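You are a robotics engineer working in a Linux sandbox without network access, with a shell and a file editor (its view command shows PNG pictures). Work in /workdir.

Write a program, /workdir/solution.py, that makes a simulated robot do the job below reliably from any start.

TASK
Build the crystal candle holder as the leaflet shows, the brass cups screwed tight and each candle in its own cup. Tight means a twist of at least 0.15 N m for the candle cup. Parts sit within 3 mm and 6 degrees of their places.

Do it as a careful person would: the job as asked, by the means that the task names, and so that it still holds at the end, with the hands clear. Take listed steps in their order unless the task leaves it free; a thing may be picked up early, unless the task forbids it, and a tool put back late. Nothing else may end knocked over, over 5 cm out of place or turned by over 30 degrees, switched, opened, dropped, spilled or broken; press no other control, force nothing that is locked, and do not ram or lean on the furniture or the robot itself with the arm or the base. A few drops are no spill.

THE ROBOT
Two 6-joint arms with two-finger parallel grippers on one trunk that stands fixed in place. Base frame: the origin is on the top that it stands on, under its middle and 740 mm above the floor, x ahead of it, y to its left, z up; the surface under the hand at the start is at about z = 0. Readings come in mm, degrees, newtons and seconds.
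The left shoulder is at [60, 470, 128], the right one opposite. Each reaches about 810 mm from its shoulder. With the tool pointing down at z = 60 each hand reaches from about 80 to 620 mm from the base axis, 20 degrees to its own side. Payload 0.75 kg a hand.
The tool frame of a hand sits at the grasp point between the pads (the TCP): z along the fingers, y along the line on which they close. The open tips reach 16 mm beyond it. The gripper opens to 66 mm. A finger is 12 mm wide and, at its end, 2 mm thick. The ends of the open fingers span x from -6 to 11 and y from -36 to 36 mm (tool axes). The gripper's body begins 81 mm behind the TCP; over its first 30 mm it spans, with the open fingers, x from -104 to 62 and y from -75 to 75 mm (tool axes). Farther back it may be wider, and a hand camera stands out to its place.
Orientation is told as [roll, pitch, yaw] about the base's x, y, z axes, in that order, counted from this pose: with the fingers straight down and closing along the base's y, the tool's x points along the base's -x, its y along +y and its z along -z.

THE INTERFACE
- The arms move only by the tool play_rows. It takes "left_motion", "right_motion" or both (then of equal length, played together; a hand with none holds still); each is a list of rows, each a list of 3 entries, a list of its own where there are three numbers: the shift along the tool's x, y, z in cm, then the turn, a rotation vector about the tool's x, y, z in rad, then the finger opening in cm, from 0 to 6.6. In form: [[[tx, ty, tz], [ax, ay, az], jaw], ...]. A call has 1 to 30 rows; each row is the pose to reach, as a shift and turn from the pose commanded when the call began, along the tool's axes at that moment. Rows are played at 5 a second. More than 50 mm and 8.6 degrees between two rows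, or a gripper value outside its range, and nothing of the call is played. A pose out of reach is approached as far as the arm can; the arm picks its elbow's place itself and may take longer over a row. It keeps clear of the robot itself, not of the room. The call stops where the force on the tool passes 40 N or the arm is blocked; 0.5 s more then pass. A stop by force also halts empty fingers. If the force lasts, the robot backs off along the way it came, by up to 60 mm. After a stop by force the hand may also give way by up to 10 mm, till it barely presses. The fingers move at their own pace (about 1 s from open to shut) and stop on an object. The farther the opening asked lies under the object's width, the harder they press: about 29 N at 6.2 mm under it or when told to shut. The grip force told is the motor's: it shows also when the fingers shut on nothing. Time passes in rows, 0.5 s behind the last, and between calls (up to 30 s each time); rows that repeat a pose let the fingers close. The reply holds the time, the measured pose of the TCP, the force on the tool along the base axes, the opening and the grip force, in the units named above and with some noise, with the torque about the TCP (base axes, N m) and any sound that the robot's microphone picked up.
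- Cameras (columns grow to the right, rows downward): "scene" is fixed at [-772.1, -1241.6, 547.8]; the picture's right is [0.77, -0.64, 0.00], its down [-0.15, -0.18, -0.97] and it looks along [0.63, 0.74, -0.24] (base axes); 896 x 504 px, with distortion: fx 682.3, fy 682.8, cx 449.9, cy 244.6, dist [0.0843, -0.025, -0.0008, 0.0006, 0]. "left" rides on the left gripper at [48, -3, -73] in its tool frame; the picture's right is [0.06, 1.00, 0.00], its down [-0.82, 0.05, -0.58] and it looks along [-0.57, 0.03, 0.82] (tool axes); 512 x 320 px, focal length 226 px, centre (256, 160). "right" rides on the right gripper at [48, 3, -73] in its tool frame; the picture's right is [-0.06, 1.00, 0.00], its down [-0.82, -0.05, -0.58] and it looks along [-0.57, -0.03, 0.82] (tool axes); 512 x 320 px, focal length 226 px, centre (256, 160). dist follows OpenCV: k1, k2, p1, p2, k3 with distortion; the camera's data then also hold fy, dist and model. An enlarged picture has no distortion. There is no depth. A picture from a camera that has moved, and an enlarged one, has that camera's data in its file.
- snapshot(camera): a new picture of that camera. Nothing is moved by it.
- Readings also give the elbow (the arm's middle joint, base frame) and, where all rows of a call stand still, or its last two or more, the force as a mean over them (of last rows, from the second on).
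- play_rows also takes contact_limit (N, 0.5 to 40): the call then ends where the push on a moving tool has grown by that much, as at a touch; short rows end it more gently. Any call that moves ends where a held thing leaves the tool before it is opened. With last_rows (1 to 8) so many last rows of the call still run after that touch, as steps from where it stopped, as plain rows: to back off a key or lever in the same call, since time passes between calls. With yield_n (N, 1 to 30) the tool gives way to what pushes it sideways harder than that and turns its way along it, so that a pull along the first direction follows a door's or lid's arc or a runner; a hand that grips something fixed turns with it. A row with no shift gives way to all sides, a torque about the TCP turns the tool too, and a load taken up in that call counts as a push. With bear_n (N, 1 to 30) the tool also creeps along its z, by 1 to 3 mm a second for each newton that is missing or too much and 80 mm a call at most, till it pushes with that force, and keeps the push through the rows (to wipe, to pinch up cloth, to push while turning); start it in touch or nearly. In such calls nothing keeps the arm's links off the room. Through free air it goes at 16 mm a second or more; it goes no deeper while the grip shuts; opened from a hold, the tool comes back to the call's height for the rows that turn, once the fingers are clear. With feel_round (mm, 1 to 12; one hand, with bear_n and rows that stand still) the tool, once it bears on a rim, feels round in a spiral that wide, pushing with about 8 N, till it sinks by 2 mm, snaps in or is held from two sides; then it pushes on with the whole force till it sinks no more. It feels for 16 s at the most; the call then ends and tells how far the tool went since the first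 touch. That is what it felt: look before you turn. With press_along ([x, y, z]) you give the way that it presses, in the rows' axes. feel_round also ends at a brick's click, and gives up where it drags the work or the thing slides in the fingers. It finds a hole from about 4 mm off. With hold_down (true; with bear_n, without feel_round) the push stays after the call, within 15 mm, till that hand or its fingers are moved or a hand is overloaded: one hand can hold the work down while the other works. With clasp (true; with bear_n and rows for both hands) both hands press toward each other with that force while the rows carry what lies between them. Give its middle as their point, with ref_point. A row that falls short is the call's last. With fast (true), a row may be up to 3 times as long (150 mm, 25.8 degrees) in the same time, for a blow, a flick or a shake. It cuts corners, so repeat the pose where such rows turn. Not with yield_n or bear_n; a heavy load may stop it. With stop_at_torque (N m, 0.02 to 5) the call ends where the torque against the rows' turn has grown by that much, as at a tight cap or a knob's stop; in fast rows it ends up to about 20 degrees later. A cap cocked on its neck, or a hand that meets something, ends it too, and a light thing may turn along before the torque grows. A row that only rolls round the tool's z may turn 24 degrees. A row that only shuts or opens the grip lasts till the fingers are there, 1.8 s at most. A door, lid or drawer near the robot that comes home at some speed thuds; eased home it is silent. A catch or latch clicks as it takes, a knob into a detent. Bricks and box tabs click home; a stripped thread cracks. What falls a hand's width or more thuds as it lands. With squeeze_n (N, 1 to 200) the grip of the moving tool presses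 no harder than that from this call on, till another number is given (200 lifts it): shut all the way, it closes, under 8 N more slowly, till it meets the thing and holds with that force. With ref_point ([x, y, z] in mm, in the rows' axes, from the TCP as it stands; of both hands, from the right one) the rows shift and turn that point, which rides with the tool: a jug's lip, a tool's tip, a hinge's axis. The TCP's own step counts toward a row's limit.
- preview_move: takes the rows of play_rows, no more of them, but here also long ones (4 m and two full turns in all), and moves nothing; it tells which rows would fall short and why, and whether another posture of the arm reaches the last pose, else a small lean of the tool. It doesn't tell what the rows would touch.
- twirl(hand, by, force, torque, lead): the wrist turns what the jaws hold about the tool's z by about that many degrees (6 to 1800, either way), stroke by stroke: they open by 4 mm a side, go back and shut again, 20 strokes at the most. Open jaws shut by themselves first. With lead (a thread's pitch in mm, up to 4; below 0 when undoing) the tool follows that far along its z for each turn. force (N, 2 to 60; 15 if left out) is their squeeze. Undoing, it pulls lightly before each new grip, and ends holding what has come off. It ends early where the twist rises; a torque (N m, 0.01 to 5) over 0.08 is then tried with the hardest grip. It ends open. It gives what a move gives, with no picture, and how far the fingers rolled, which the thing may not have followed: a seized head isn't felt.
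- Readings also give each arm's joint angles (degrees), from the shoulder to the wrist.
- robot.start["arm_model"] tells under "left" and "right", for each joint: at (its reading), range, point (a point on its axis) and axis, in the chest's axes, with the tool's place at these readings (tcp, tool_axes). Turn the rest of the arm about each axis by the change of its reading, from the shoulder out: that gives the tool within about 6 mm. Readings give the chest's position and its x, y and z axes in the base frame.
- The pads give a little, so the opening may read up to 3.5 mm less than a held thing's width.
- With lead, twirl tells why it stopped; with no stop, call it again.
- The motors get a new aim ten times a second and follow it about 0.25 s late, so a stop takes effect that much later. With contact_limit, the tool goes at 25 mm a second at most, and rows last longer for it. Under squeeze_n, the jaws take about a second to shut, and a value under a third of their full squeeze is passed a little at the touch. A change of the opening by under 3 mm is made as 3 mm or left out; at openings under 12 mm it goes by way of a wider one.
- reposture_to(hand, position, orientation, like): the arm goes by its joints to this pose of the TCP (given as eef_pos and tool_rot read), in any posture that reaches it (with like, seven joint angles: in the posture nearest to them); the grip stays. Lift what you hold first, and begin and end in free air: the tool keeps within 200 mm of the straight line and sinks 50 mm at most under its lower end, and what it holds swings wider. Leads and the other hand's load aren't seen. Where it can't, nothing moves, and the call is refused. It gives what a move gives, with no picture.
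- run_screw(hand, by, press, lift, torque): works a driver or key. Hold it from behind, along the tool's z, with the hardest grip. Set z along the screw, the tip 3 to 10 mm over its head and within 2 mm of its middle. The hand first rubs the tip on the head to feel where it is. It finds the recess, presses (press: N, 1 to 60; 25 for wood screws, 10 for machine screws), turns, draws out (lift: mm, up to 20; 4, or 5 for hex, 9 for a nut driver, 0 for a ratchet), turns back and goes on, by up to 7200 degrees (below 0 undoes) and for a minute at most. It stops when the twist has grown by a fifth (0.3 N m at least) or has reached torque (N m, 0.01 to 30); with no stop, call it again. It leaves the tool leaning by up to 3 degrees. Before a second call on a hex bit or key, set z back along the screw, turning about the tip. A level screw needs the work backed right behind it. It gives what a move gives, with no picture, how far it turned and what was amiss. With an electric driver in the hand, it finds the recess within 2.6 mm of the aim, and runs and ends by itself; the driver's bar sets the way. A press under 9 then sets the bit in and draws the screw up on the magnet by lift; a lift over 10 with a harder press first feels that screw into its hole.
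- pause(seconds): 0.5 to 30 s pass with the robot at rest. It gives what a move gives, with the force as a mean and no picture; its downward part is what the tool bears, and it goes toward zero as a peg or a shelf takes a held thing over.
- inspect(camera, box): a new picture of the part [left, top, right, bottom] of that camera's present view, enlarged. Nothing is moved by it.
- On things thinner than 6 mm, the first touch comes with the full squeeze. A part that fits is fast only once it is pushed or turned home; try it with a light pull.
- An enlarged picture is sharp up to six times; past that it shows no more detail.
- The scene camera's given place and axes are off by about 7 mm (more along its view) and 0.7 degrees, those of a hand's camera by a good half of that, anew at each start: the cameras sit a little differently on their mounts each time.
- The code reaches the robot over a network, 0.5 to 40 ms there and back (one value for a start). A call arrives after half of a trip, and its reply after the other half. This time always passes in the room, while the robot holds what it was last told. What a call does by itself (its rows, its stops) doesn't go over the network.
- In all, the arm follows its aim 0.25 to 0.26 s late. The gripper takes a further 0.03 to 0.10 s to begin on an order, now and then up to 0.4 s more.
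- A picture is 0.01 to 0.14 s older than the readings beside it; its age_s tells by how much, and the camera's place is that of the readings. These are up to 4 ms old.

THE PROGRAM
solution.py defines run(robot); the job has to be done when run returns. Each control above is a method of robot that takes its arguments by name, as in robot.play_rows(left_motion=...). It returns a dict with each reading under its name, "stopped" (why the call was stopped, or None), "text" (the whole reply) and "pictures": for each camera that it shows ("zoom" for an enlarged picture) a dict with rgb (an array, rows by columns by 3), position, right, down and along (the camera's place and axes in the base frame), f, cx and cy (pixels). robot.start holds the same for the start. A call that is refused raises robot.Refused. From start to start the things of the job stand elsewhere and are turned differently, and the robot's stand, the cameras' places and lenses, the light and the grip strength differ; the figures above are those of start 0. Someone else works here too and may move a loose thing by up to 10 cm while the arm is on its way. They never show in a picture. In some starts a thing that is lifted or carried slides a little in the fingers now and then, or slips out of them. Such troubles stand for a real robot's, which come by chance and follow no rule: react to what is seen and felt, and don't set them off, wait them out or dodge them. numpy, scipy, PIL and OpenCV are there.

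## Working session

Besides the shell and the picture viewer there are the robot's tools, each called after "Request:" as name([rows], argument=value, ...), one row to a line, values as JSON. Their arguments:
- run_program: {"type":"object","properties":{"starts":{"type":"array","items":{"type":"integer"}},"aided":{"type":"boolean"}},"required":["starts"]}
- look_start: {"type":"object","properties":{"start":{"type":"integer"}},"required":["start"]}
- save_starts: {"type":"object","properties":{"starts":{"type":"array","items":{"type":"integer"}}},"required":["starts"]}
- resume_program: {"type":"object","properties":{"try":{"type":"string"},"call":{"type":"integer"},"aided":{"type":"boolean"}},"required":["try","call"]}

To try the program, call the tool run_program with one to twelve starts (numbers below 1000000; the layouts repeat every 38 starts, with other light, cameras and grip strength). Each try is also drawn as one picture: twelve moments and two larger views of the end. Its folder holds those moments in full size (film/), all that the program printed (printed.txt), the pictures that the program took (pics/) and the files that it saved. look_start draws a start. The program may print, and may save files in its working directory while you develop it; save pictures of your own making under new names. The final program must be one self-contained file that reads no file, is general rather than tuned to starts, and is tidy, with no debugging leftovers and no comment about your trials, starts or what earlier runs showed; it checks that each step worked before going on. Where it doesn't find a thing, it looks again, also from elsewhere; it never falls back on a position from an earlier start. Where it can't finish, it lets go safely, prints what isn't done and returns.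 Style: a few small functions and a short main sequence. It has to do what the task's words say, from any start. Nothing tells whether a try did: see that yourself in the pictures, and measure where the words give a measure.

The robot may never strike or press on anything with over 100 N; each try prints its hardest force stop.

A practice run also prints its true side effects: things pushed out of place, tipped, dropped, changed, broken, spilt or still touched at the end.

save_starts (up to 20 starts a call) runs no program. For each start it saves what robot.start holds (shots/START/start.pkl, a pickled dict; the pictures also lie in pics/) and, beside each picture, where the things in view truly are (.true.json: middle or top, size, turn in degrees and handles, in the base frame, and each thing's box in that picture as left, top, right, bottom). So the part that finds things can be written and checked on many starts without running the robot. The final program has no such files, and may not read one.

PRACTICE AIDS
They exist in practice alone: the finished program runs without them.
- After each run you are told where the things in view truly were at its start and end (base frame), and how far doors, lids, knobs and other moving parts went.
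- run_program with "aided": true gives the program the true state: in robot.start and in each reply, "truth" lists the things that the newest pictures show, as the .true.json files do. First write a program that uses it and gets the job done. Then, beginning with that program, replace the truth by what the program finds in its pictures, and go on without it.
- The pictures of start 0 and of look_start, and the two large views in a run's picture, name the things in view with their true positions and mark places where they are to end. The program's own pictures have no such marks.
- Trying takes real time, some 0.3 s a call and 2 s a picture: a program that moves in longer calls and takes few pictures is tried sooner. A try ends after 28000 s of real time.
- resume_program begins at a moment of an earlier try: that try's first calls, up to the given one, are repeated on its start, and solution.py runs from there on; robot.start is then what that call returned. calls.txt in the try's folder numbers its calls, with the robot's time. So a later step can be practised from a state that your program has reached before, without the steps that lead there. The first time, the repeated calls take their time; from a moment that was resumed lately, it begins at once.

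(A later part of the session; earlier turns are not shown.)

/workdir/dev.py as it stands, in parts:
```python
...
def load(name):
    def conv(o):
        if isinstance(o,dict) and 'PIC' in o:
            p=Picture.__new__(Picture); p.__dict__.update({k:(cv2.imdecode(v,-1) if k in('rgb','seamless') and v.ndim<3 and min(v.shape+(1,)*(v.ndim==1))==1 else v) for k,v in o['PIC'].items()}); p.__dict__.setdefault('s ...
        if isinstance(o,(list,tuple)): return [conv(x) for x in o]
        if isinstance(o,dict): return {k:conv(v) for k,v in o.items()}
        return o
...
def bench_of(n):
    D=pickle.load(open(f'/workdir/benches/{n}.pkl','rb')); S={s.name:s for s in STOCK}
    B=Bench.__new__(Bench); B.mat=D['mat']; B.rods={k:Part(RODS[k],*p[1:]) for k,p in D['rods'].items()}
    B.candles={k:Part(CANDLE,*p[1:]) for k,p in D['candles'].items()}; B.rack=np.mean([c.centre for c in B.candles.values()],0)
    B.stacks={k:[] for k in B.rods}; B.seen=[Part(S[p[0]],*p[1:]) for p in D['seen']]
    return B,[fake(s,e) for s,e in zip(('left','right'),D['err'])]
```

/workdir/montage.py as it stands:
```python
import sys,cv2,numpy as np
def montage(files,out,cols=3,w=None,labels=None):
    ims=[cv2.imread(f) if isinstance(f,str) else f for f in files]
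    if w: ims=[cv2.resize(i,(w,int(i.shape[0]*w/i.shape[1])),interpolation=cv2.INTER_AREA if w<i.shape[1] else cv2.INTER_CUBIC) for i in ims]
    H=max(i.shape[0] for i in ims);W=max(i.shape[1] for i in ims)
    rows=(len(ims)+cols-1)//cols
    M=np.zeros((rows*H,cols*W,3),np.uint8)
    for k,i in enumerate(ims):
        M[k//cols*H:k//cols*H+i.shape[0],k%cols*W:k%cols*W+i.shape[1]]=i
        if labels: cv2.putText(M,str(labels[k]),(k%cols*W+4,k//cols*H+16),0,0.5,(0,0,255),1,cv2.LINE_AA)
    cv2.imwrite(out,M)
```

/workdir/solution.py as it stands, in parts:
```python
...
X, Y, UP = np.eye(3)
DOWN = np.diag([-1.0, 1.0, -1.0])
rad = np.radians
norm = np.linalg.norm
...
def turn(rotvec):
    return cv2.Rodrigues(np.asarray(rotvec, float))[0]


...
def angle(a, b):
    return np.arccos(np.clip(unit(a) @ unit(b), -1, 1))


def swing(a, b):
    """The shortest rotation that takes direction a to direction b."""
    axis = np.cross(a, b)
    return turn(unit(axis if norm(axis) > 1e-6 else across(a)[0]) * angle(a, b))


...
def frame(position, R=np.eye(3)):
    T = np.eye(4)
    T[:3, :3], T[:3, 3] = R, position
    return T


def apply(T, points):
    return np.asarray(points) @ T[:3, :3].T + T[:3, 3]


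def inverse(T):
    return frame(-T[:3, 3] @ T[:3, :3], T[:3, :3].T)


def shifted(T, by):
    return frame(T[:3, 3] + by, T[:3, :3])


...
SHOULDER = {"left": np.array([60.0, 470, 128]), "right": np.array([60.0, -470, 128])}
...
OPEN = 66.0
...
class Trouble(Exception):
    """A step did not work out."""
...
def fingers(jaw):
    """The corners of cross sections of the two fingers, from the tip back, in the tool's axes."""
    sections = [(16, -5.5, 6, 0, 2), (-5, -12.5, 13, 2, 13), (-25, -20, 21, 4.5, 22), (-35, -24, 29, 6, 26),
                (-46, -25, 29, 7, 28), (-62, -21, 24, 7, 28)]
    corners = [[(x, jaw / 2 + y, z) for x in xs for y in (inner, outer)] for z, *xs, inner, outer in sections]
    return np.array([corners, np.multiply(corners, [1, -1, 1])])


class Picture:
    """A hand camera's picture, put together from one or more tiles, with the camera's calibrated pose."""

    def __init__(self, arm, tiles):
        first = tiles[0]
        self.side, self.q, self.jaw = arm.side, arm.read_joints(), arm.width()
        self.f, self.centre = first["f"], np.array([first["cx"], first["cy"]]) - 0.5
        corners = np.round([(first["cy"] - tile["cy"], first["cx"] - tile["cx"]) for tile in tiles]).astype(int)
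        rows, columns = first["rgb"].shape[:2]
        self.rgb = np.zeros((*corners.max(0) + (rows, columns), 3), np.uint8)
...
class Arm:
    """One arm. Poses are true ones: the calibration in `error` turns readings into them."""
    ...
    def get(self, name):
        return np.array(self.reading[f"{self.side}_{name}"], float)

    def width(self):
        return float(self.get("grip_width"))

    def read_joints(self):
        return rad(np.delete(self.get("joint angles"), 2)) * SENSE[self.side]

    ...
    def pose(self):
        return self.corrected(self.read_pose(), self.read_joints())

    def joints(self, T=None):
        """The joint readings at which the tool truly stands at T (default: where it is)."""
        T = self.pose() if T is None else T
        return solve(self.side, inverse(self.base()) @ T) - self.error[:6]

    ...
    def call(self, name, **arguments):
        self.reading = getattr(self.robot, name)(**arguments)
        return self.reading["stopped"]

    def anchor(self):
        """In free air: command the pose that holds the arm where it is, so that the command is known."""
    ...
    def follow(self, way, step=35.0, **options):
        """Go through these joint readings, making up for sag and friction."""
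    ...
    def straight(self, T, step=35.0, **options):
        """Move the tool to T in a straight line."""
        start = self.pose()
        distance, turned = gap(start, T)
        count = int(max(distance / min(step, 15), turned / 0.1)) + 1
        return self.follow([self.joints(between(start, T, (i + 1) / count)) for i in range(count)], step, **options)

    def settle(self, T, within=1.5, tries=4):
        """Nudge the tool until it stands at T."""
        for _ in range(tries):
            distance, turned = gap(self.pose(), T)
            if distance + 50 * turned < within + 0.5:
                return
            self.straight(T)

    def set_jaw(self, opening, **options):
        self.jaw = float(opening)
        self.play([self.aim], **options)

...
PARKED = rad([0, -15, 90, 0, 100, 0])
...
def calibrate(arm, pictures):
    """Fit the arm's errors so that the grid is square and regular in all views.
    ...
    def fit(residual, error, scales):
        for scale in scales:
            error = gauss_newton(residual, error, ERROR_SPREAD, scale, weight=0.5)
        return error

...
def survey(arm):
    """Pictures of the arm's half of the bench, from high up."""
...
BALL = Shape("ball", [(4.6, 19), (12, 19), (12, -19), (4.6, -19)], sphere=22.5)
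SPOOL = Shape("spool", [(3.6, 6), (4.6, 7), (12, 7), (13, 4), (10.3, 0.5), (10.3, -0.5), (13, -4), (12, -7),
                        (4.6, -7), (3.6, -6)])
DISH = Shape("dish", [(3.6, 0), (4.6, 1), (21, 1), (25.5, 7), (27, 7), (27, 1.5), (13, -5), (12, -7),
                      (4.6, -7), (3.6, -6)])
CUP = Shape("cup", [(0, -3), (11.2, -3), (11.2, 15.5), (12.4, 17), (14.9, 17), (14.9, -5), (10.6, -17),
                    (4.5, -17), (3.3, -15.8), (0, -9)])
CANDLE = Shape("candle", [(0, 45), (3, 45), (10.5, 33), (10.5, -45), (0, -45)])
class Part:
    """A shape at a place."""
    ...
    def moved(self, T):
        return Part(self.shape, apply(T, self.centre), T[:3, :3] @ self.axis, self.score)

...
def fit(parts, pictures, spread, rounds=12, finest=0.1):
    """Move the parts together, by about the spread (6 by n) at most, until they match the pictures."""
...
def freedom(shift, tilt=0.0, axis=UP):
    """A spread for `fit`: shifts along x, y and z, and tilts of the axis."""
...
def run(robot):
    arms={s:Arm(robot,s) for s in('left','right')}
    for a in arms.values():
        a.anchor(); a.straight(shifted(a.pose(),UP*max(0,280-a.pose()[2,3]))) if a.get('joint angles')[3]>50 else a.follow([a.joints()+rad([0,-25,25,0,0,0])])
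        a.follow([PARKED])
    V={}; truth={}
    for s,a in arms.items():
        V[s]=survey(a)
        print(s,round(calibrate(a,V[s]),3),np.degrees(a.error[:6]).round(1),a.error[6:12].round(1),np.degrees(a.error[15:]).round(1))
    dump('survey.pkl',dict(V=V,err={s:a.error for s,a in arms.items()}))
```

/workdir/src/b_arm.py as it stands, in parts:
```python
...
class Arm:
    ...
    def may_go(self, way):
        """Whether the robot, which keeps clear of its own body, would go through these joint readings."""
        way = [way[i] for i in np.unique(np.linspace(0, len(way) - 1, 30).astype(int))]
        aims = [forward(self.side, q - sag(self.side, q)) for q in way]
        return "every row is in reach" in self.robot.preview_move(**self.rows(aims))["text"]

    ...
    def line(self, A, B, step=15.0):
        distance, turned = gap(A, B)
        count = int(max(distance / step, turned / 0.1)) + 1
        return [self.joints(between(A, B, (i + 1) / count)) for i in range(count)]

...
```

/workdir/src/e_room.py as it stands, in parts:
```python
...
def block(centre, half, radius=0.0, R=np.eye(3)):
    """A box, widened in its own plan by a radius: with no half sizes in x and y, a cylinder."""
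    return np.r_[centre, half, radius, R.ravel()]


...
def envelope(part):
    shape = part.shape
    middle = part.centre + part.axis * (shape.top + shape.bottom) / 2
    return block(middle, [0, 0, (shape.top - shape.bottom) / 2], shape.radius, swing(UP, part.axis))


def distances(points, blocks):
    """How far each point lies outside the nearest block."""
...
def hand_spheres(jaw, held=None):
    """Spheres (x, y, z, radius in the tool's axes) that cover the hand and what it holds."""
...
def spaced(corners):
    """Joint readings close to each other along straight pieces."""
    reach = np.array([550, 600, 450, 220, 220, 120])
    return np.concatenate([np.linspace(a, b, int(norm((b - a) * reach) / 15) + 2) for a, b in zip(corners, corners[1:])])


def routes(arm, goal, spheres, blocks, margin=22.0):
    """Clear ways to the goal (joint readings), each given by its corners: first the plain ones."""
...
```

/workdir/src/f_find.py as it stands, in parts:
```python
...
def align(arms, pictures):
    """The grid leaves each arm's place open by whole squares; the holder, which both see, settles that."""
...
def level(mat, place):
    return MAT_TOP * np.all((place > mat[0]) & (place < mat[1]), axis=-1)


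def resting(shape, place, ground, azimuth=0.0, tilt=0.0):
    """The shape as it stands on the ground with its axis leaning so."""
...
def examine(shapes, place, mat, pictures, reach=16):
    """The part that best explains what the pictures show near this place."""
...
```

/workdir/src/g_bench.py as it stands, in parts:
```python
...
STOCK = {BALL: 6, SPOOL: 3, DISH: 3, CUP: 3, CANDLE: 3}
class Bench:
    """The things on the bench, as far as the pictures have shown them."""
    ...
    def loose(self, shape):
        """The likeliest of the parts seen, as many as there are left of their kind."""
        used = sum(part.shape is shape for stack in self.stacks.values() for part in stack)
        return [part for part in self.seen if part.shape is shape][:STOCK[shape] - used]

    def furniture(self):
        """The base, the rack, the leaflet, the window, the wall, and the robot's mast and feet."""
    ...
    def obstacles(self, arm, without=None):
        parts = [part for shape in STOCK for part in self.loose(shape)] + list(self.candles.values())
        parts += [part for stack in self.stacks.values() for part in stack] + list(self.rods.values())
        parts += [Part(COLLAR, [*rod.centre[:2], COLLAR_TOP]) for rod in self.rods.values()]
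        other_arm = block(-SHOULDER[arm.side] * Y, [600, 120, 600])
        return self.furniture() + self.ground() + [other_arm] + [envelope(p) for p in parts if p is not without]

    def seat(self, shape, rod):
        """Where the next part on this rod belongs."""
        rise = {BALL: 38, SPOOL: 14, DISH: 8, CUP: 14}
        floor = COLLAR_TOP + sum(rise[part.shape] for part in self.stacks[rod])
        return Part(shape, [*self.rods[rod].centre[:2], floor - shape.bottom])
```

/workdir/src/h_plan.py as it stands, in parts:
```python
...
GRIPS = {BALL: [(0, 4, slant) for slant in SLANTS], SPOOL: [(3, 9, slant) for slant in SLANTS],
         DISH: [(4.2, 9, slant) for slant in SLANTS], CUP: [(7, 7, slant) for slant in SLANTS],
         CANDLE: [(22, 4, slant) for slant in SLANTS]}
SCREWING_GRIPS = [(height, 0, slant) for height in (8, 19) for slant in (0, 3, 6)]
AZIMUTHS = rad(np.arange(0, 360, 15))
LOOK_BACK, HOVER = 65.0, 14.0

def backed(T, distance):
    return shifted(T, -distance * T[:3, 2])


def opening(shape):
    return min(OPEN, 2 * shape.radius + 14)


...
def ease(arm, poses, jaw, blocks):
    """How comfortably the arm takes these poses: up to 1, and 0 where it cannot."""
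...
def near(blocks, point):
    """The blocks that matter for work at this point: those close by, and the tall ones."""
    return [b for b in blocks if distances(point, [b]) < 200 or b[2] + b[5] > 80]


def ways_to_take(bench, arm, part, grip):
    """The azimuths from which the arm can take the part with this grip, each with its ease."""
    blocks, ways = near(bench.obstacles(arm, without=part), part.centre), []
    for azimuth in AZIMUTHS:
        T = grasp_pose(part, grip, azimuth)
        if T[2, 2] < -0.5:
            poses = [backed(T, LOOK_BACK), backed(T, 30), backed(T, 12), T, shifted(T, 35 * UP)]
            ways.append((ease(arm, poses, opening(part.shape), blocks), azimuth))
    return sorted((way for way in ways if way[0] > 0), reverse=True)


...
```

```bash
cd /workdir; python - <<'E'
s=open('src/h_plan.py').read()
i=s.index('def ways_to_take')
s=s[:i]+'''def holding(held, goal, azimuth):
    """The tool pose that stands the held part (given in the tool's axes) upright at the goal."""
    R = turn(azimuth * UP) @ swing(DOWN @ held.axis, UP) @ DOWN
    return frame(goal.centre - R @ held.centre, R)


def ways_to_take(bench, arm, part, grip):
    """The tool poses in which the arm can take the part with this grip, each with its ease."""
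    blocks, ways = near(bench.obstacles(arm, without=part), part.centre), []
    sides = [part] + [Part(part.shape, part.centre, -part.axis)] * (part.shape in (BALL, SPOOL) and part.axis[2] < 0.7)
    for T in (grasp_pose(side, grip, azimuth) for side in sides for azimuth in AZIMUTHS):
        if T[2, 2] < -0.5:
            poses = [backed(T, LOOK_BACK), backed(T, 30), backed(T, 12), T, shifted(T, LIFT * UP)]
            ways.append((ease(arm, poses, opening(part.shape), blocks), T))
    return [way for way in ways if way[0] > 0]


def way_to_put(bench, arm, held, goal):
    """The ease and the azimuth of the best way to bring the held part down to its goal."""
    blocks, ways = near(bench.obstacles(arm), goal.centre), []
    for azimuth in AZIMUTHS:
        T = holding(held, goal, azimuth)
        poses = [shifted(T, up * UP) for up in np.linspace(bench.entry(goal) + HOVER, 0, 4)]
        ways.append((ease(arm, poses + [backed(T, 20), backed(T, 45)], opening(goal.shape), blocks), azimuth))
    return max(ways)


Plan = collections.namedtuple("Plan", "ease arm part pose goal")


def plans(bench, arms, parts, goal, grips):
    """Ways to bring one of the parts to the goal in one go, easiest first."""
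    found = []
    for arm, grip in itertools.product(arms, grips):
        held = goal.moved(inverse(grasp_pose(goal, grip, 0)))
        put_ease = way_to_put(bench, arm, held, goal)[0] * (1 - 0.002 * abs(grip[2] - 10))
        for part in parts if put_ease > 0 else ():
            found += [Plan(put_ease * take_ease, arm, part, T, goal) for take_ease, T in ways_to_take(bench, arm, part, grip)]
    return sorted(found, key=lambda plan: -plan.ease)


def detours(bench, arms, parts, goal, grips):
    """Ways to stand one of the parts on a free spot from which it can be brought to the goal."""
    found = []
    for spot in bench.free_spots(goal.shape)[:12]:
        onward = plans(bench, arms, [spot], goal, grips)
        if onward:
            first = plans(bench, arms, parts, spot, GRIPS[goal.shape])
            found += [plan._replace(ease=plan.ease * onward[0].ease) for plan in first]
            if first and first[0].ease * onward[0].ease > 0.6:
                break
    return sorted(found, key=lambda plan: -plan.ease)


def choose(bench, arms, parts, goal, grips):
    """A plan that the robot accepts, with the route to its first look."""
    def in_order():
        direct = plans(bench, arms, parts, goal, grips)
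        yield from [plan for plan in direct if plan.ease > 0.3][:30]
        yield from detours(bench, arms, parts, goal, grips)[:60]
        yield from [plan for plan in direct if plan.ease <= 0.3][:30]

    for plan in in_order():
        arm, look = plan.arm, backed(plan.pose, LOOK_BACK)
        arm.jaw = opening(goal.shape)
        for route in itertools.islice(routes(arm, arm.joints(look), hand_spheres(OPEN), bench.obstacles(arm)), 1):
            if arm.may_go([*spaced(route), *arm.line(look, plan.pose)]):
                return plan, route
    raise Trouble(f"no {goal.shape.name} is within reach")
'''
s=s.replace("LOOK_BACK, HOVER = 65.0, 14.0","LOOK_BACK, LIFT, HOVER = 65.0, 35.0, 12.0")
open('src/h_plan.py','w').write(s)
s=open('src/g_bench.py').read()
s+='''
    def rod_under(self, goal):
        return next((name for name, rod in self.rods.items() if norm(rod.centre[:2] - goal.centre[:2]) < 10), None)

    def entry(self, goal):
        """How far above its goal a part meets the rod's tip or the cup's rim."""
        rod = self.rod_under(goal)
        if rod is None:
            return 0.0
        return 20.0 if goal.shape is CANDLE else self.rods[rod].centre[2] - goal.centre[2] - goal.shape.bottom

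    def free_spots(self, shape):
        """The shape, standing at places with room round them; first those that both arms reach."""
        places = PLAN[::5, ::5].reshape(-1, 2)
        places = places[np.all([level(self.mat, places + step) == level(self.mat, places) for step in (-35, 35)], 0)]
        things = self.furniture() + [envelope(part) for kind in STOCK for part in self.loose(kind)]
        room = distances(np.c_[places, np.full(len(places), 20.0)], things) - shape.radius
        far = np.max([norm(places - shoulder[:2], axis=1) for shoulder in SHOULDER.values()], axis=0)
        spots = []
        for i in np.argsort(far - 3 * np.minimum(room, 60) + 2 * np.maximum(0, 160 - norm(places, axis=1))):
            if room[i] > 20 and places[i, 0] > 60 and all(norm(places[i] - spot) > 45 for spot in spots):
                spots.append(places[i])
        return [resting(shape, spot, level(self.mat, spot)) for spot in spots]

    def replace(self, old, new):
        """Note that a part has turned up elsewhere, or (None) is no longer loose."""
        self.seen = [new] * (new is not None and new.shape is not CANDLE) + [part for part in self.seen if part is not old]
        self.candles = {colour: new if candle is old else candle for colour, candle in self.candles.items()
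                        if new or candle is not old}
'''
open('src/g_bench.py','w').write(s)
E
cat > src/i_work.py <<'E'


# ---------------------------------------------------------------- handling the parts

class Replan(Trouble):
    """A part lies otherwise than was thought."""


def travel(bench, arm, goal, held=None):
    """Go to these joint readings, clear of everything."""
    for route in itertools.islice(routes(arm, goal, hand_spheres(arm.jaw, held), bench.obstacles(arm)), 12):
        if arm.may_go(spaced(route)):
            return arm.follow(route[1:])
    raise Trouble(f"the {arm.side} arm has no free way")


def park(bench, arm):
    if np.abs(arm.joints() - PARKED).max() > rad(3):
        arm.anchor()
        travel(bench, arm, PARKED)


def check_width(arm, shape):
    if not -5 < arm.width() - 2 * shape.radius < 2.5:
        raise Trouble(f"the {arm.side} hand does not hold the {shape.name}")


def take(bench, plan, route):
    """Look at the part on the way in, grip it and lift it. Returns it in the tool's axes."""
    arm, part, T, pictures = plan.arm, plan.part, plan.pose, []
    arm.follow(route[1:])
    for back in (LOOK_BACK, 25):
        arm.settle(backed(T, back), within=4)
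        pictures.append(arm.look_at(part.centre, part.shape.radius + 20))
        seen = locate(bench, part, pictures)
        R = swing(part.axis * np.sign(part.axis @ seen.axis), seen.axis)
        T, part = frame(seen.centre + R @ (T[:3, 3] - part.centre), R @ T[:3, :3]), seen
    arm.straight(T, step=8)
    arm.settle(T, within=0.8)
    arm.set_jaw(0)
    check_width(arm, part.shape)
    held = part.moved(inverse(arm.pose()))
    held.axis = -held.axis * np.sign(held.axis[2])
    held.centre[1] = 0
    bench.replace(part, None)
    arm.straight(shifted(T, LIFT * UP), step=10)
    return held


def locate(bench, part, pictures):
    """The part as these close pictures show it."""
    if part.shape is CANDLE:
        seen = fit([part], pictures, freedom([1.5, 1.5, 0.3], 0.01))[0]
    else:
        seen = examine([part.shape], part.centre[:2], bench.mat, pictures, reach=10)
    if seen.score < 0.17:
        bench.replace(part, None)
        raise Trouble(f"a {part.shape.name} is no longer where it was seen")
    bench.replace(part, seen)
    alike = abs(seen.axis @ part.axis) if part.shape in (BALL, SPOOL) else seen.axis @ part.axis
    if norm(seen.centre - part.centre) > 6 or alike < np.cos(rad(12)):
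        raise Replan(f"a {part.shape.name} lies otherwise")
    return seen


def look_in_hand(arm, held):
    """Where the part now sits between the fingers."""
    check_width(arm, held.shape)
    picture = arm.look_at(apply(arm.pose(), held.centre), max(held.shape.radius, held.shape.top) + 10)
    R = picture.tool[:3, :3].T
    spread = np.block([[R * [[2], [0.5], [2]], np.zeros((3, 3))], [np.zeros((2, 3)), R[:2] * [[0.015], [0.05]]]])
    return fit([held.moved(picture.tool)], [picture], spread)[0].moved(inverse(picture.tool))


def let_go(arm, shape):
    arm.set_jaw(opening(shape))
    arm.straight(backed(arm.pose(), 45), step=10)


def put(bench, arm, held, goal):
    """Bring the held part down to its goal: onto a rod, into a cup, or on the bench."""
    def above(height):
        return shifted(holding(held, goal, azimuth), height * UP)

    def height():
        return apply(arm.pose(), held.centre)[2] - goal.centre[2]

    entry, (_, azimuth) = bench.entry(goal), way_to_put(bench, arm, held, goal)
    travel(bench, arm, arm.joints(above(entry + HOVER)), held)
    held = look_in_hand(arm, held)
    arm.straight(above(entry + 5), step=4)
    arm.settle(above(entry + 2), within=0.5)
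    if goal.shape is CUP and entry:
        return screw(arm, held, goal, above)
    arm.straight(above(max(entry - 10, -1)), step=2)
    if height() > max(entry - 5, 2):
        raise Trouble(f"the {goal.shape.name} does not go on")
    arm.straight(above(-1), step=7)
    held = look_in_hand(arm, held)
    if height() > 2.5:
        raise Trouble(f"the {goal.shape.name} does not go down")
    let_go(arm, goal.shape)


def screw(arm, held, goal, above):
    arm.straight(above(3), step=2)
    for _ in range(3):
        arm.call("twirl", hand=arm.side, by=1800, force=15, torque=0.25, lead=1.0)
        print(arm.reading["text"])
        arm.look_at(goal.centre, 40)
        if "twist" in arm.reading["text"] or arm.reading["stopped"]:
            break
    arm.jaw = opening(CUP)
    arm.anchor()
    let_go(arm, CUP)


def assemble(bench, arms, shape, rod, colour=None):
    """Put the next part on this rod."""
    goal = bench.seat(shape, rod)
    for _ in range(6):
        parts = [bench.candles[colour]] if colour else bench.loose(shape)
        plan, route = choose(bench, arms, parts, goal, SCREWING_GRIPS if shape is CUP else GRIPS[shape])
        for other in arms:
            if other is not plan.arm and np.abs(other.joints() - PARKED).max() > rad(3):
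                park(bench, other)
                plan.arm.anchor()
        try:
            put(bench, plan.arm, take(bench, plan, route), plan.goal)
        except Replan:
            continue
        if plan.goal is goal:
            return bench.stacks[rod].append(goal)
        bench.replace(None, plan.goal)
    raise Trouble("failed")


STEPS = [(BALL, "tall"), (BALL, "medium"), (BALL, "short"), (SPOOL, "tall"), (SPOOL, "medium"), (BALL, "tall"),
         (BALL, "medium"), (SPOOL, "tall"), (BALL, "tall"), (DISH, "tall"), (DISH, "medium"), (DISH, "short"),
         (CUP, "short"), (CUP, "medium"), (CUP, "tall"),
         (CANDLE, "short", "pink"), (CANDLE, "medium", "green"), (CANDLE, "tall", "cream")]


def run(robot):
    arms = [Arm(robot, side) for side in SHOULDER]
    for arm in arms:
        arm.anchor()
        arm.follow([arm.joints() + rad([0, -25, 25, 0, 0, 0]) * (arm.joints()[2] < rad(50))])
        arm.straight(shifted(arm.pose(), UP * max(0, 280 - arm.pose()[2, 3])))
        arm.follow([PARKED])
    pictures = []
    for arm in arms:
        views = survey(arm)
        calibrate(arm, views)
        pictures += views
    align(arms, pictures)
    bench = Bench(pictures)
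    for step in STEPS:
        assemble(bench, arms, *step)
    for arm in arms:
        park(bench, arm)
E
cat > lab.py <<'E'


import pickle,time,os
np.set_printoptions(precision=2,suppress=True,linewidth=200)
def dump(name,obj):
    def conv(o):
        if isinstance(o,Picture): return dict(PIC={k:(cv2.imencode('.png',v)[1] if k in('rgb','seamless') else v) for k,v in o.__dict__.items() if k not in('clear','edges')})
        if isinstance(o,Part): return dict(PART=(o.shape.name,o.centre,o.axis,o.score))
        if isinstance(o,(list,tuple)): return [conv(x) for x in o]
        if isinstance(o,dict): return {k:conv(v) for k,v in o.items()}
        return o
    pickle.dump(conv(obj),open(name,'wb'))
NC=[0]; T0=time.time(); LOOKS=[]
def log(*a): open('log.txt','a').write(' '.join(map(str,a))+'\n')
def pp(p): return f'{p.shape.name} {p.centre.round(1)} ax {p.axis} s {p.score:.2f}'
class Counting:
    def __init__(s,r): s.r=r; s.start=r.start; s.Refused=r.Refused
    def __getattr__(s,n):
        def f(**k):
            NC[0]+=1; r=getattr(s.r,n)(**k)
            if n=='preview_move' and 'every row' not in r['text']: log('    preview',r['text'][:230].replace('\n',' '))
            return r
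        return f
_call=Arm.call
def logged(self,name,**k):
    r=_call(self,name,**k); rows=k.get(self.side+'_motion',[])
    extra=[l for l in self.reading['text'].splitlines() if not l.startswith(('left_','right_','chest','time_s')) and 'joints allow' not in l]
    log(f"    #{NC[0]} t{self.reading['time_s']:.0f} {self.side[0]} {name} { {a:b for a,b in k.items() if 'motion' not in a and name!='reposture_to'} or ''} r{len(rows)} p{self.pose()[:3,3].round(1)} q{np.degrees(self.read_joints()).round()} F{self.get('contact_force')} M{self.get('wrist_torque')} w{self.width()} {extra or ''}")
    return r
Arm.call=logged
def wrap(name,before=None,after=None):
    f=globals()[name]
    def g(*a,**k):
        if before: before(*a,**k)
        try: r=f(*a,**k)
        except Trouble as t:
            log(f'  !! {name}: {t}'); raise
        if after: after(r,*a,**k)
        return r
    globals()[name]=g
_look_at=Arm.look_at
def look_at(self,*a):
    p=_look_at(self,*a); p.n=NC[0]; LOOKS[:]=[p]; return p
Arm.look_at=look_at
def keep(tag,pics,**k):
    os.makedirs('looks',exist_ok=True); dump(f'looks/{pics[-1].n:04d}_{tag}.pkl',dict(pics=pics,**k))
def _bench(self,pictures,init=Bench.__init__):
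    init(self,pictures); log('rods',[r.centre for r in self.rods.values()],'candles',[c.centre for c in self.candles.values()])
    for s in STOCK:
        for p in self.loose(s): log('  ',pp(p))
Bench.__init__=_bench
wrap('align',before=lambda arms,pics:dump('survey.pkl',dict(V={a.side:[p for p in pics if p.side==a.side] for a in arms},err={a.side:a.error for a in arms})),after=lambda r,arms,pics:log('errors',[a.error.round(5).tolist() for a in arms]))
wrap('calibrate',after=lambda r,*a:log('calibrate',round(r,3)))
wrap('assemble',before=lambda b,a,s,*r:log('STEP',s.name,*r,f'call {NC[0]} real {time.time()-T0:.0f}'))
wrap('choose',after=lambda r,*a:log(f'  plan {r[0].ease:.2f} {r[0].arm.side} {pp(r[0].part)} slant {np.degrees(angle(-r[0].pose[:3,2],r[0].part.axis)):.0f} -> {r[0].goal.centre.round(1)}'))
wrap('locate',before=lambda b,p,pics:keep('locate',pics,part=p,mat=b.mat),after=lambda r,b,p,pics:log(f'  locate {pp(r)} moved {r.centre-p.centre}'))
wrap('look_in_hand',after=lambda r,arm,h:(keep('hand',LOOKS,held=h,out=r),log(f'  in hand {pp(r)} moved {r.centre-h.centre} {np.degrees(np.cross(h.axis,r.axis))} world {pp(r.moved(arm.pose()))}')))
for _n in('take','put','travel'): wrap(_n)
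_run=run
def run(robot): _run(Counting(robot))
E
cat >> dev.py <<'E'
_load=load
def load(name):
    S={s.name:s for s in STOCK}
    def conv(o):
        if isinstance(o,dict) and 'PART' in o: return Part(S[o['PART'][0]],*o['PART'][1:])
        if isinstance(o,list): return [conv(x) for x in o]
        if isinstance(o,dict): return {k:conv(v) for k,v in o.items()}
        return o
    return conv(_load(name))
E
cat > t.py <<'E'
from dev import *
B,arms=bench_of(0)
for sh in (BALL,CUP): print([s.centre for s in B.free_spots(sh)[:12]])
B.stacks['medium']=[Part(s,[0,0,-100]) for s in (BALL,SPOOL,BALL,DISH)]
t=time.time();D=detours(B,arms,B.loose(CUP),B.seat(CUP,'medium'),SCREWING_GRIPS);print(len(D),D[0].ease,D[0].goal.centre,D[0].part.centre,time.time()-t)
a=arms[0]; a.joints0=a.joints; a.joints=lambda T=None: PARKED if T is None else a.joints0(T)
P=plans(B,arms[:1],B.loose(BALL),B.seat(BALL,'tall'),GRIPS[BALL])
for p in P[:6]:
    t=time.time(); r=next(routes(a,a.joints(backed(p.pose,65)),hand_spheres(OPEN),B.obstacles(a)),None); print(r and np.degrees(r).round().tolist(),time.time()-t)
E
python t.py; cat src/*.py lab.py > solution.py
```

```text
[array([120., -40.,  19.]), array([140.,  10.,  19.]), array([220.,  70.,  28.]), array([ 70., 150.,  19.]), array([130., 140.,  19.]), array([140., -90.,  19.]), array([  70., -230.,   19.]), array([ 140., -230.,   19.]), array([260., 100.,  28.]), array([ 80., -70.,  19.]), array([270., 230.,  28.]), array([ 100., -270.,   19.])]
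[array([140., -10.,  17.]), array([140., -60.,  17.]), array([220.,  70.,  26.]), array([ 70., 150.,  17.]), array([130., 140.,  17.]), array([ 90., -60.,  17.]), array([270.,  50.,  26.]), array([260., 100.,  26.]), array([  70., -220.,   17.]), array([ 120., -230.,   17.]), array([ 90., -10.,  17.]), array([260., 220.,  26.])]
146 0.97216 [140. -10.  17.] [ 109.1  -138.51   16.93] 2.0918219089508057Traceback (most recent call last):
  File "/workdir/t.py", line 7, in <module>
    P=plans(B,arms[:1],B.loose(BALL),B.seat(BALL,'tall'),GRIPS[BALL])
  File "/workdir/src/h_plan.py", line 85, in plans
    found += [Plan(put_ease * take_ease, arm, part, T, goal) for take_ease, T in ways_to_take(bench, arm, part, grip)]
                                                                                 ~~~~~~~~~~~~^^^^^^^^^^^^^^^^^^^^^^^^
  File "/workdir/src/h_plan.py", line 57, in ways_to_take
    sides = [part] + [Part(part.shape, part.centre, -part.axis)] * (part.shape in (BALL, SPOOL) and part.axis[2] < 0.7)
                     ~~~~~~~~~~~~~~~~~~~~~~~~~~~~~~~~~~~~~~~~~~~~^~~~~~~~~~~~~~~~~~~~~~~~~~~~~~~~~~~~~~~~~~~~~~~~~~~~~~
TypeError: can't multiply sequence by non-int of type 'numpy.bool'
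```

```bash
cd /workdir; python - <<'E'
s=open('src/h_plan.py').read()
s=s.replace('''    sides = [part] + [Part(part.shape, part.centre, -part.axis)] * (part.shape in (BALL, SPOOL) and part.axis[2] < 0.7)
''','''    sides = [part, Part(part.shape, part.centre, -part.axis)] if part.shape in (BALL, SPOOL) else [part]
''')
s=s.replace('''for side in sides for azimuth in AZIMUTHS):''','''for side in sides if side.axis[2] > -0.7 for azimuth in AZIMUTHS):''')
open('src/h_plan.py','w').write(s)
E
python t.py | tail -6; cat src/*.py lab.py > solution.py
```

```text
[[0.0, -15.0, 90.0, 0.0, 100.0, 0.0], [0.0, -15.0, 90.0, -0.0, 100.0, 0.0], [-8.0, 36.0, 84.0, -42.0, 99.0, 134.0], [-8.0, 36.0, 84.0, -42.0, 99.0, 134.0]] 0.016494035720825195
[[0.0, -15.0, 90.0, 0.0, 100.0, 0.0], [0.0, -15.0, 90.0, -0.0, 100.0, 0.0], [-64.0, 2.0, 142.0, 85.0, 49.0, -136.0], [-64.0, 2.0, 142.0, 85.0, 49.0, -136.0]] 0.019773483276367188
[[0.0, -15.0, 90.0, 0.0, 100.0, 0.0], [0.0, -15.0, 90.0, -0.0, 100.0, 0.0], [-8.0, -2.0, 148.0, -100.0, 42.0, 135.0], [-8.0, -2.0, 148.0, -100.0, 42.0, 135.0]] 0.01842951774597168
[[0.0, -15.0, 90.0, 0.0, 100.0, 0.0], [0.0, -15.0, 90.0, -0.0, 100.0, 0.0], [-55.0, 6.0, 139.0, -88.0, 50.0, 134.0], [-55.0, 6.0, 139.0, -88.0, 50.0, 134.0]] 0.020337343215942383
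[[0.0, -15.0, 90.0, 0.0, 100.0, 0.0], [0.0, -15.0, 90.0, -0.0, 100.0, 0.0], [-108.0, -9.0, 143.0, 86.0, 39.0, -121.0], [-108.0, 1.0, 146.0, 103.0, 40.0, -142.0]] 0.04457902908325195
[[0.0, -15.0, 90.0, 0.0, 100.0, 0.0], [0.0, -15.0, 90.0, -0.0, 100.0, 0.0], [-64.0, -1.0, 149.0, -114.0, 37.0, 142.0], [-64.0, -1.0, 149.0, -114.0, 37.0, 142.0]] 0.02030491828918457
```

Request:
run_program(starts=[41,38])

```text
start 41: the program crashed; ended at 209 s after 220 calls; force stops 0; side effects: ch ball5 is still touched; picture: runs/015_start41/film.png
truly, at the start (base frame, mm): crystal ball middle [121.0, 138.0, 28.0], turned 132.0 degrees; crystal ball middle [290.0, 280.0, 28.0], turned 91.0 degrees; drip dish middle [182.0, -206.0, 16.0], turned 130.0 degrees; green candle middle [120.0, -57.0, 59.0], turned -90.0 degrees; crystal ball middle [125.0, 332.0, 28.0], turned -23.0 degrees; spool spacer middle [129.0, 52.0, 16.0], turned 171.0 degrees; crystal ball middle [-65.0, 207.0, 19.0], turned -147.0 degrees; spool spacer middle [359.0, 267.0, 12.0], turned -86.0 degrees; crystal ball middle [197.0, 392.0, 19.0], turned 106.0 degrees; drip dish middle [67.0, -275.0, 12.0], turned -80.0 degrees; cream candle middle [120.0, -102.0, 59.0], turned -90.0 degrees; crystal ball middle [377.0, 401.0, 19.0], turned -30.0 degrees; drip dish middle [377.0, -264.0, 7.0], turned 159.0 degrees; pink candle middle [120.0, -12.0, 59.0], turned -90.0 degrees; candle cup middle [5.0, -123.0, 17.0], turned 169.0 degrees; candle cup middle [143.0, -317.0, 15.0], turned -4.0 degrees
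truly, at the end (base frame, mm): crystal ball middle [250.0, 26.0, 62.0], turned 102.0 degrees; crystal ball middle [249.0, 125.0, 62.0], turned 76.0 degrees; drip dish middle [182.0, -206.0, 16.0], turned 130.0 degrees; green candle middle [120.0, -57.0, 59.0], turned -90.0 degrees; crystal ball middle [125.0, 332.0, 28.0], turned -23.0 degrees; spool spacer middle [129.0, 52.0, 16.0], turned 171.0 degrees; crystal ball middle [-65.0, 207.0, 19.0], turned -147.0 degrees; spool spacer middle [359.0, 267.0, 12.0], turned -86.0 degrees; crystal ball middle [197.0, 392.0, 19.0], turned 106.0 degrees; drip dish middle [67.0, -275.0, 12.0], turned -80.0 degrees; cream candle middle [120.0, -102.0, 59.0], turned -90.0 degrees; crystal ball middle [250.0, -75.0, 69.0], turned -46.0 degrees; drip dish middle [377.0, -264.0, 7.0], turned 159.0 degrees; pink candle middle [120.0, -12.0, 59.0], turned -90.0 degrees; candle cup middle [5.0, -123.0, 17.0], turned 169.0 degrees; candle cup middle [143.0, -317.0, 15.0], turned -4.0 degrees
Traceback (most recent call last):
  File "solution.py", line 1330, in run
    def run(robot): _run(Counting(robot))
                    ~~~~^^^^^^^^^^^^^^^^^
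  File "solution.py", line 1268, in run
    assemble(bench, arms, *step)
    ~~~~~~~~^^^^^^^^^^^^^^^^^^^^
  File "solution.py", line 1305, in g
    try: r=f(*a,**k)
           ~^^^^^^^^
  File "solution.py", line 1238, in assemble
    put(bench, plan.arm, take(bench, plan, route), plan.goal)
    ~~~^^^^^^^^^^^^^^^^^^^^^^^^^^^^^^^^^^^^^^^^^^^^^^^^^^^^^^
  File "solution.py", line 1305, in g
    try: r=f(*a,**k)
           ~^^^^^^^^
  File "solution.py", line 1210, in put
    raise Trouble(f"the {goal.shape.name} does not go down")
<run_path>.Trouble: the ball does not go down

start 38: the program crashed; ended at 140 s after 178 calls; force stops 0; side effects: ch ball0 is still touched; picture: runs/015_start38/film.png
truly, at the start (base frame, mm): crystal ball middle [378.0, 244.0, 28.0], turned 121.0 degrees; spool spacer middle [167.0, 204.0, 12.0], turned -165.0 degrees; crystal ball middle [91.0, 61.0, 19.0], turned -144.0 degrees; drip dish middle [273.0, -185.0, 16.0], turned -32.0 degrees; green candle middle [220.0, -57.0, 59.0], turned -90.0 degrees; crystal ball middle [236.0, 424.0, 19.0], turned -102.0 degrees; spool spacer middle [207.0, 141.0, 16.0], turned -25.0 degrees; crystal ball middle [109.0, 229.0, 19.0], turned 178.0 degrees; spool spacer middle [363.0, 337.0, 16.0], turned 49.0 degrees; drip dish middle [256.0, -278.0, 16.0], turned 173.0 degrees; cream candle middle [220.0, -102.0, 59.0], turned -90.0 degrees; crystal ball middle [433.0, 376.0, 19.0], turned -125.0 degrees; drip dish middle [359.0, -174.0, 16.0], turned -83.0 degrees; pink candle middle [220.0, -12.0, 59.0], turned -90.0 degrees; candle cup middle [104.0, -140.0, 17.0], turned -51.0 degrees; candle cup middle [343.0, -320.0, 15.0], turned 178.0 degrees
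truly, at the end (base frame, mm): crystal ball middle [348.0, 22.0, 221.0], turned 150.0 degrees; spool spacer middle [167.0, 204.0, 12.0], turned -165.0 degrees; crystal ball middle [91.0, 61.0, 19.0], turned -144.0 degrees; drip dish middle [273.0, -185.0, 16.0], turned -32.0 degrees; green candle middle [220.0, -57.0, 59.0], turned -90.0 degrees; crystal ball middle [236.0, 424.0, 19.0], turned -102.0 degrees; spool spacer middle [207.0, 141.0, 16.0], turned -25.0 degrees; crystal ball middle [109.0, 229.0, 19.0], turned 178.0 degrees; spool spacer middle [363.0, 337.0, 16.0], turned 49.0 degrees; drip dish middle [256.0, -278.0, 16.0], turned 173.0 degrees; cream candle middle [220.0, -102.0, 59.0], turned -90.0 degrees; crystal ball middle [433.0, 376.0, 19.0], turned -125.0 degrees; drip dish middle [359.0, -174.0, 16.0], turned -83.0 degrees; pink candle middle [220.0, -12.0, 59.0], turned -90.0 degrees; candle cup middle [104.0, -140.0, 17.0], turned -51.0 degrees; candle cup middle [343.0, -320.0, 15.0], turned 178.0 degrees
Traceback (most recent call last):
  File "solution.py", line 1330, in run
    def run(robot): _run(Counting(robot))
                    ~~~~^^^^^^^^^^^^^^^^^
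  File "solution.py", line 1268, in run
    assemble(bench, arms, *step)
    ~~~~~~~~^^^^^^^^^^^^^^^^^^^^
  File "solution.py", line 1305, in g
    try: r=f(*a,**k)
           ~^^^^^^^^
  File "solution.py", line 1238, in assemble
    put(bench, plan.arm, take(bench, plan, route), plan.goal)
    ~~~^^^^^^^^^^^^^^^^^^^^^^^^^^^^^^^^^^^^^^^^^^^^^^^^^^^^^^
  File "solution.py", line 1305, in g
    try: r=f(*a,**k)
           ~^^^^^^^^
  File "solution.py", line 1206, in put
    raise Trouble(f"the {goal.shape.name} does not go on")
<run_path>.Trouble: the ball does not go on
```

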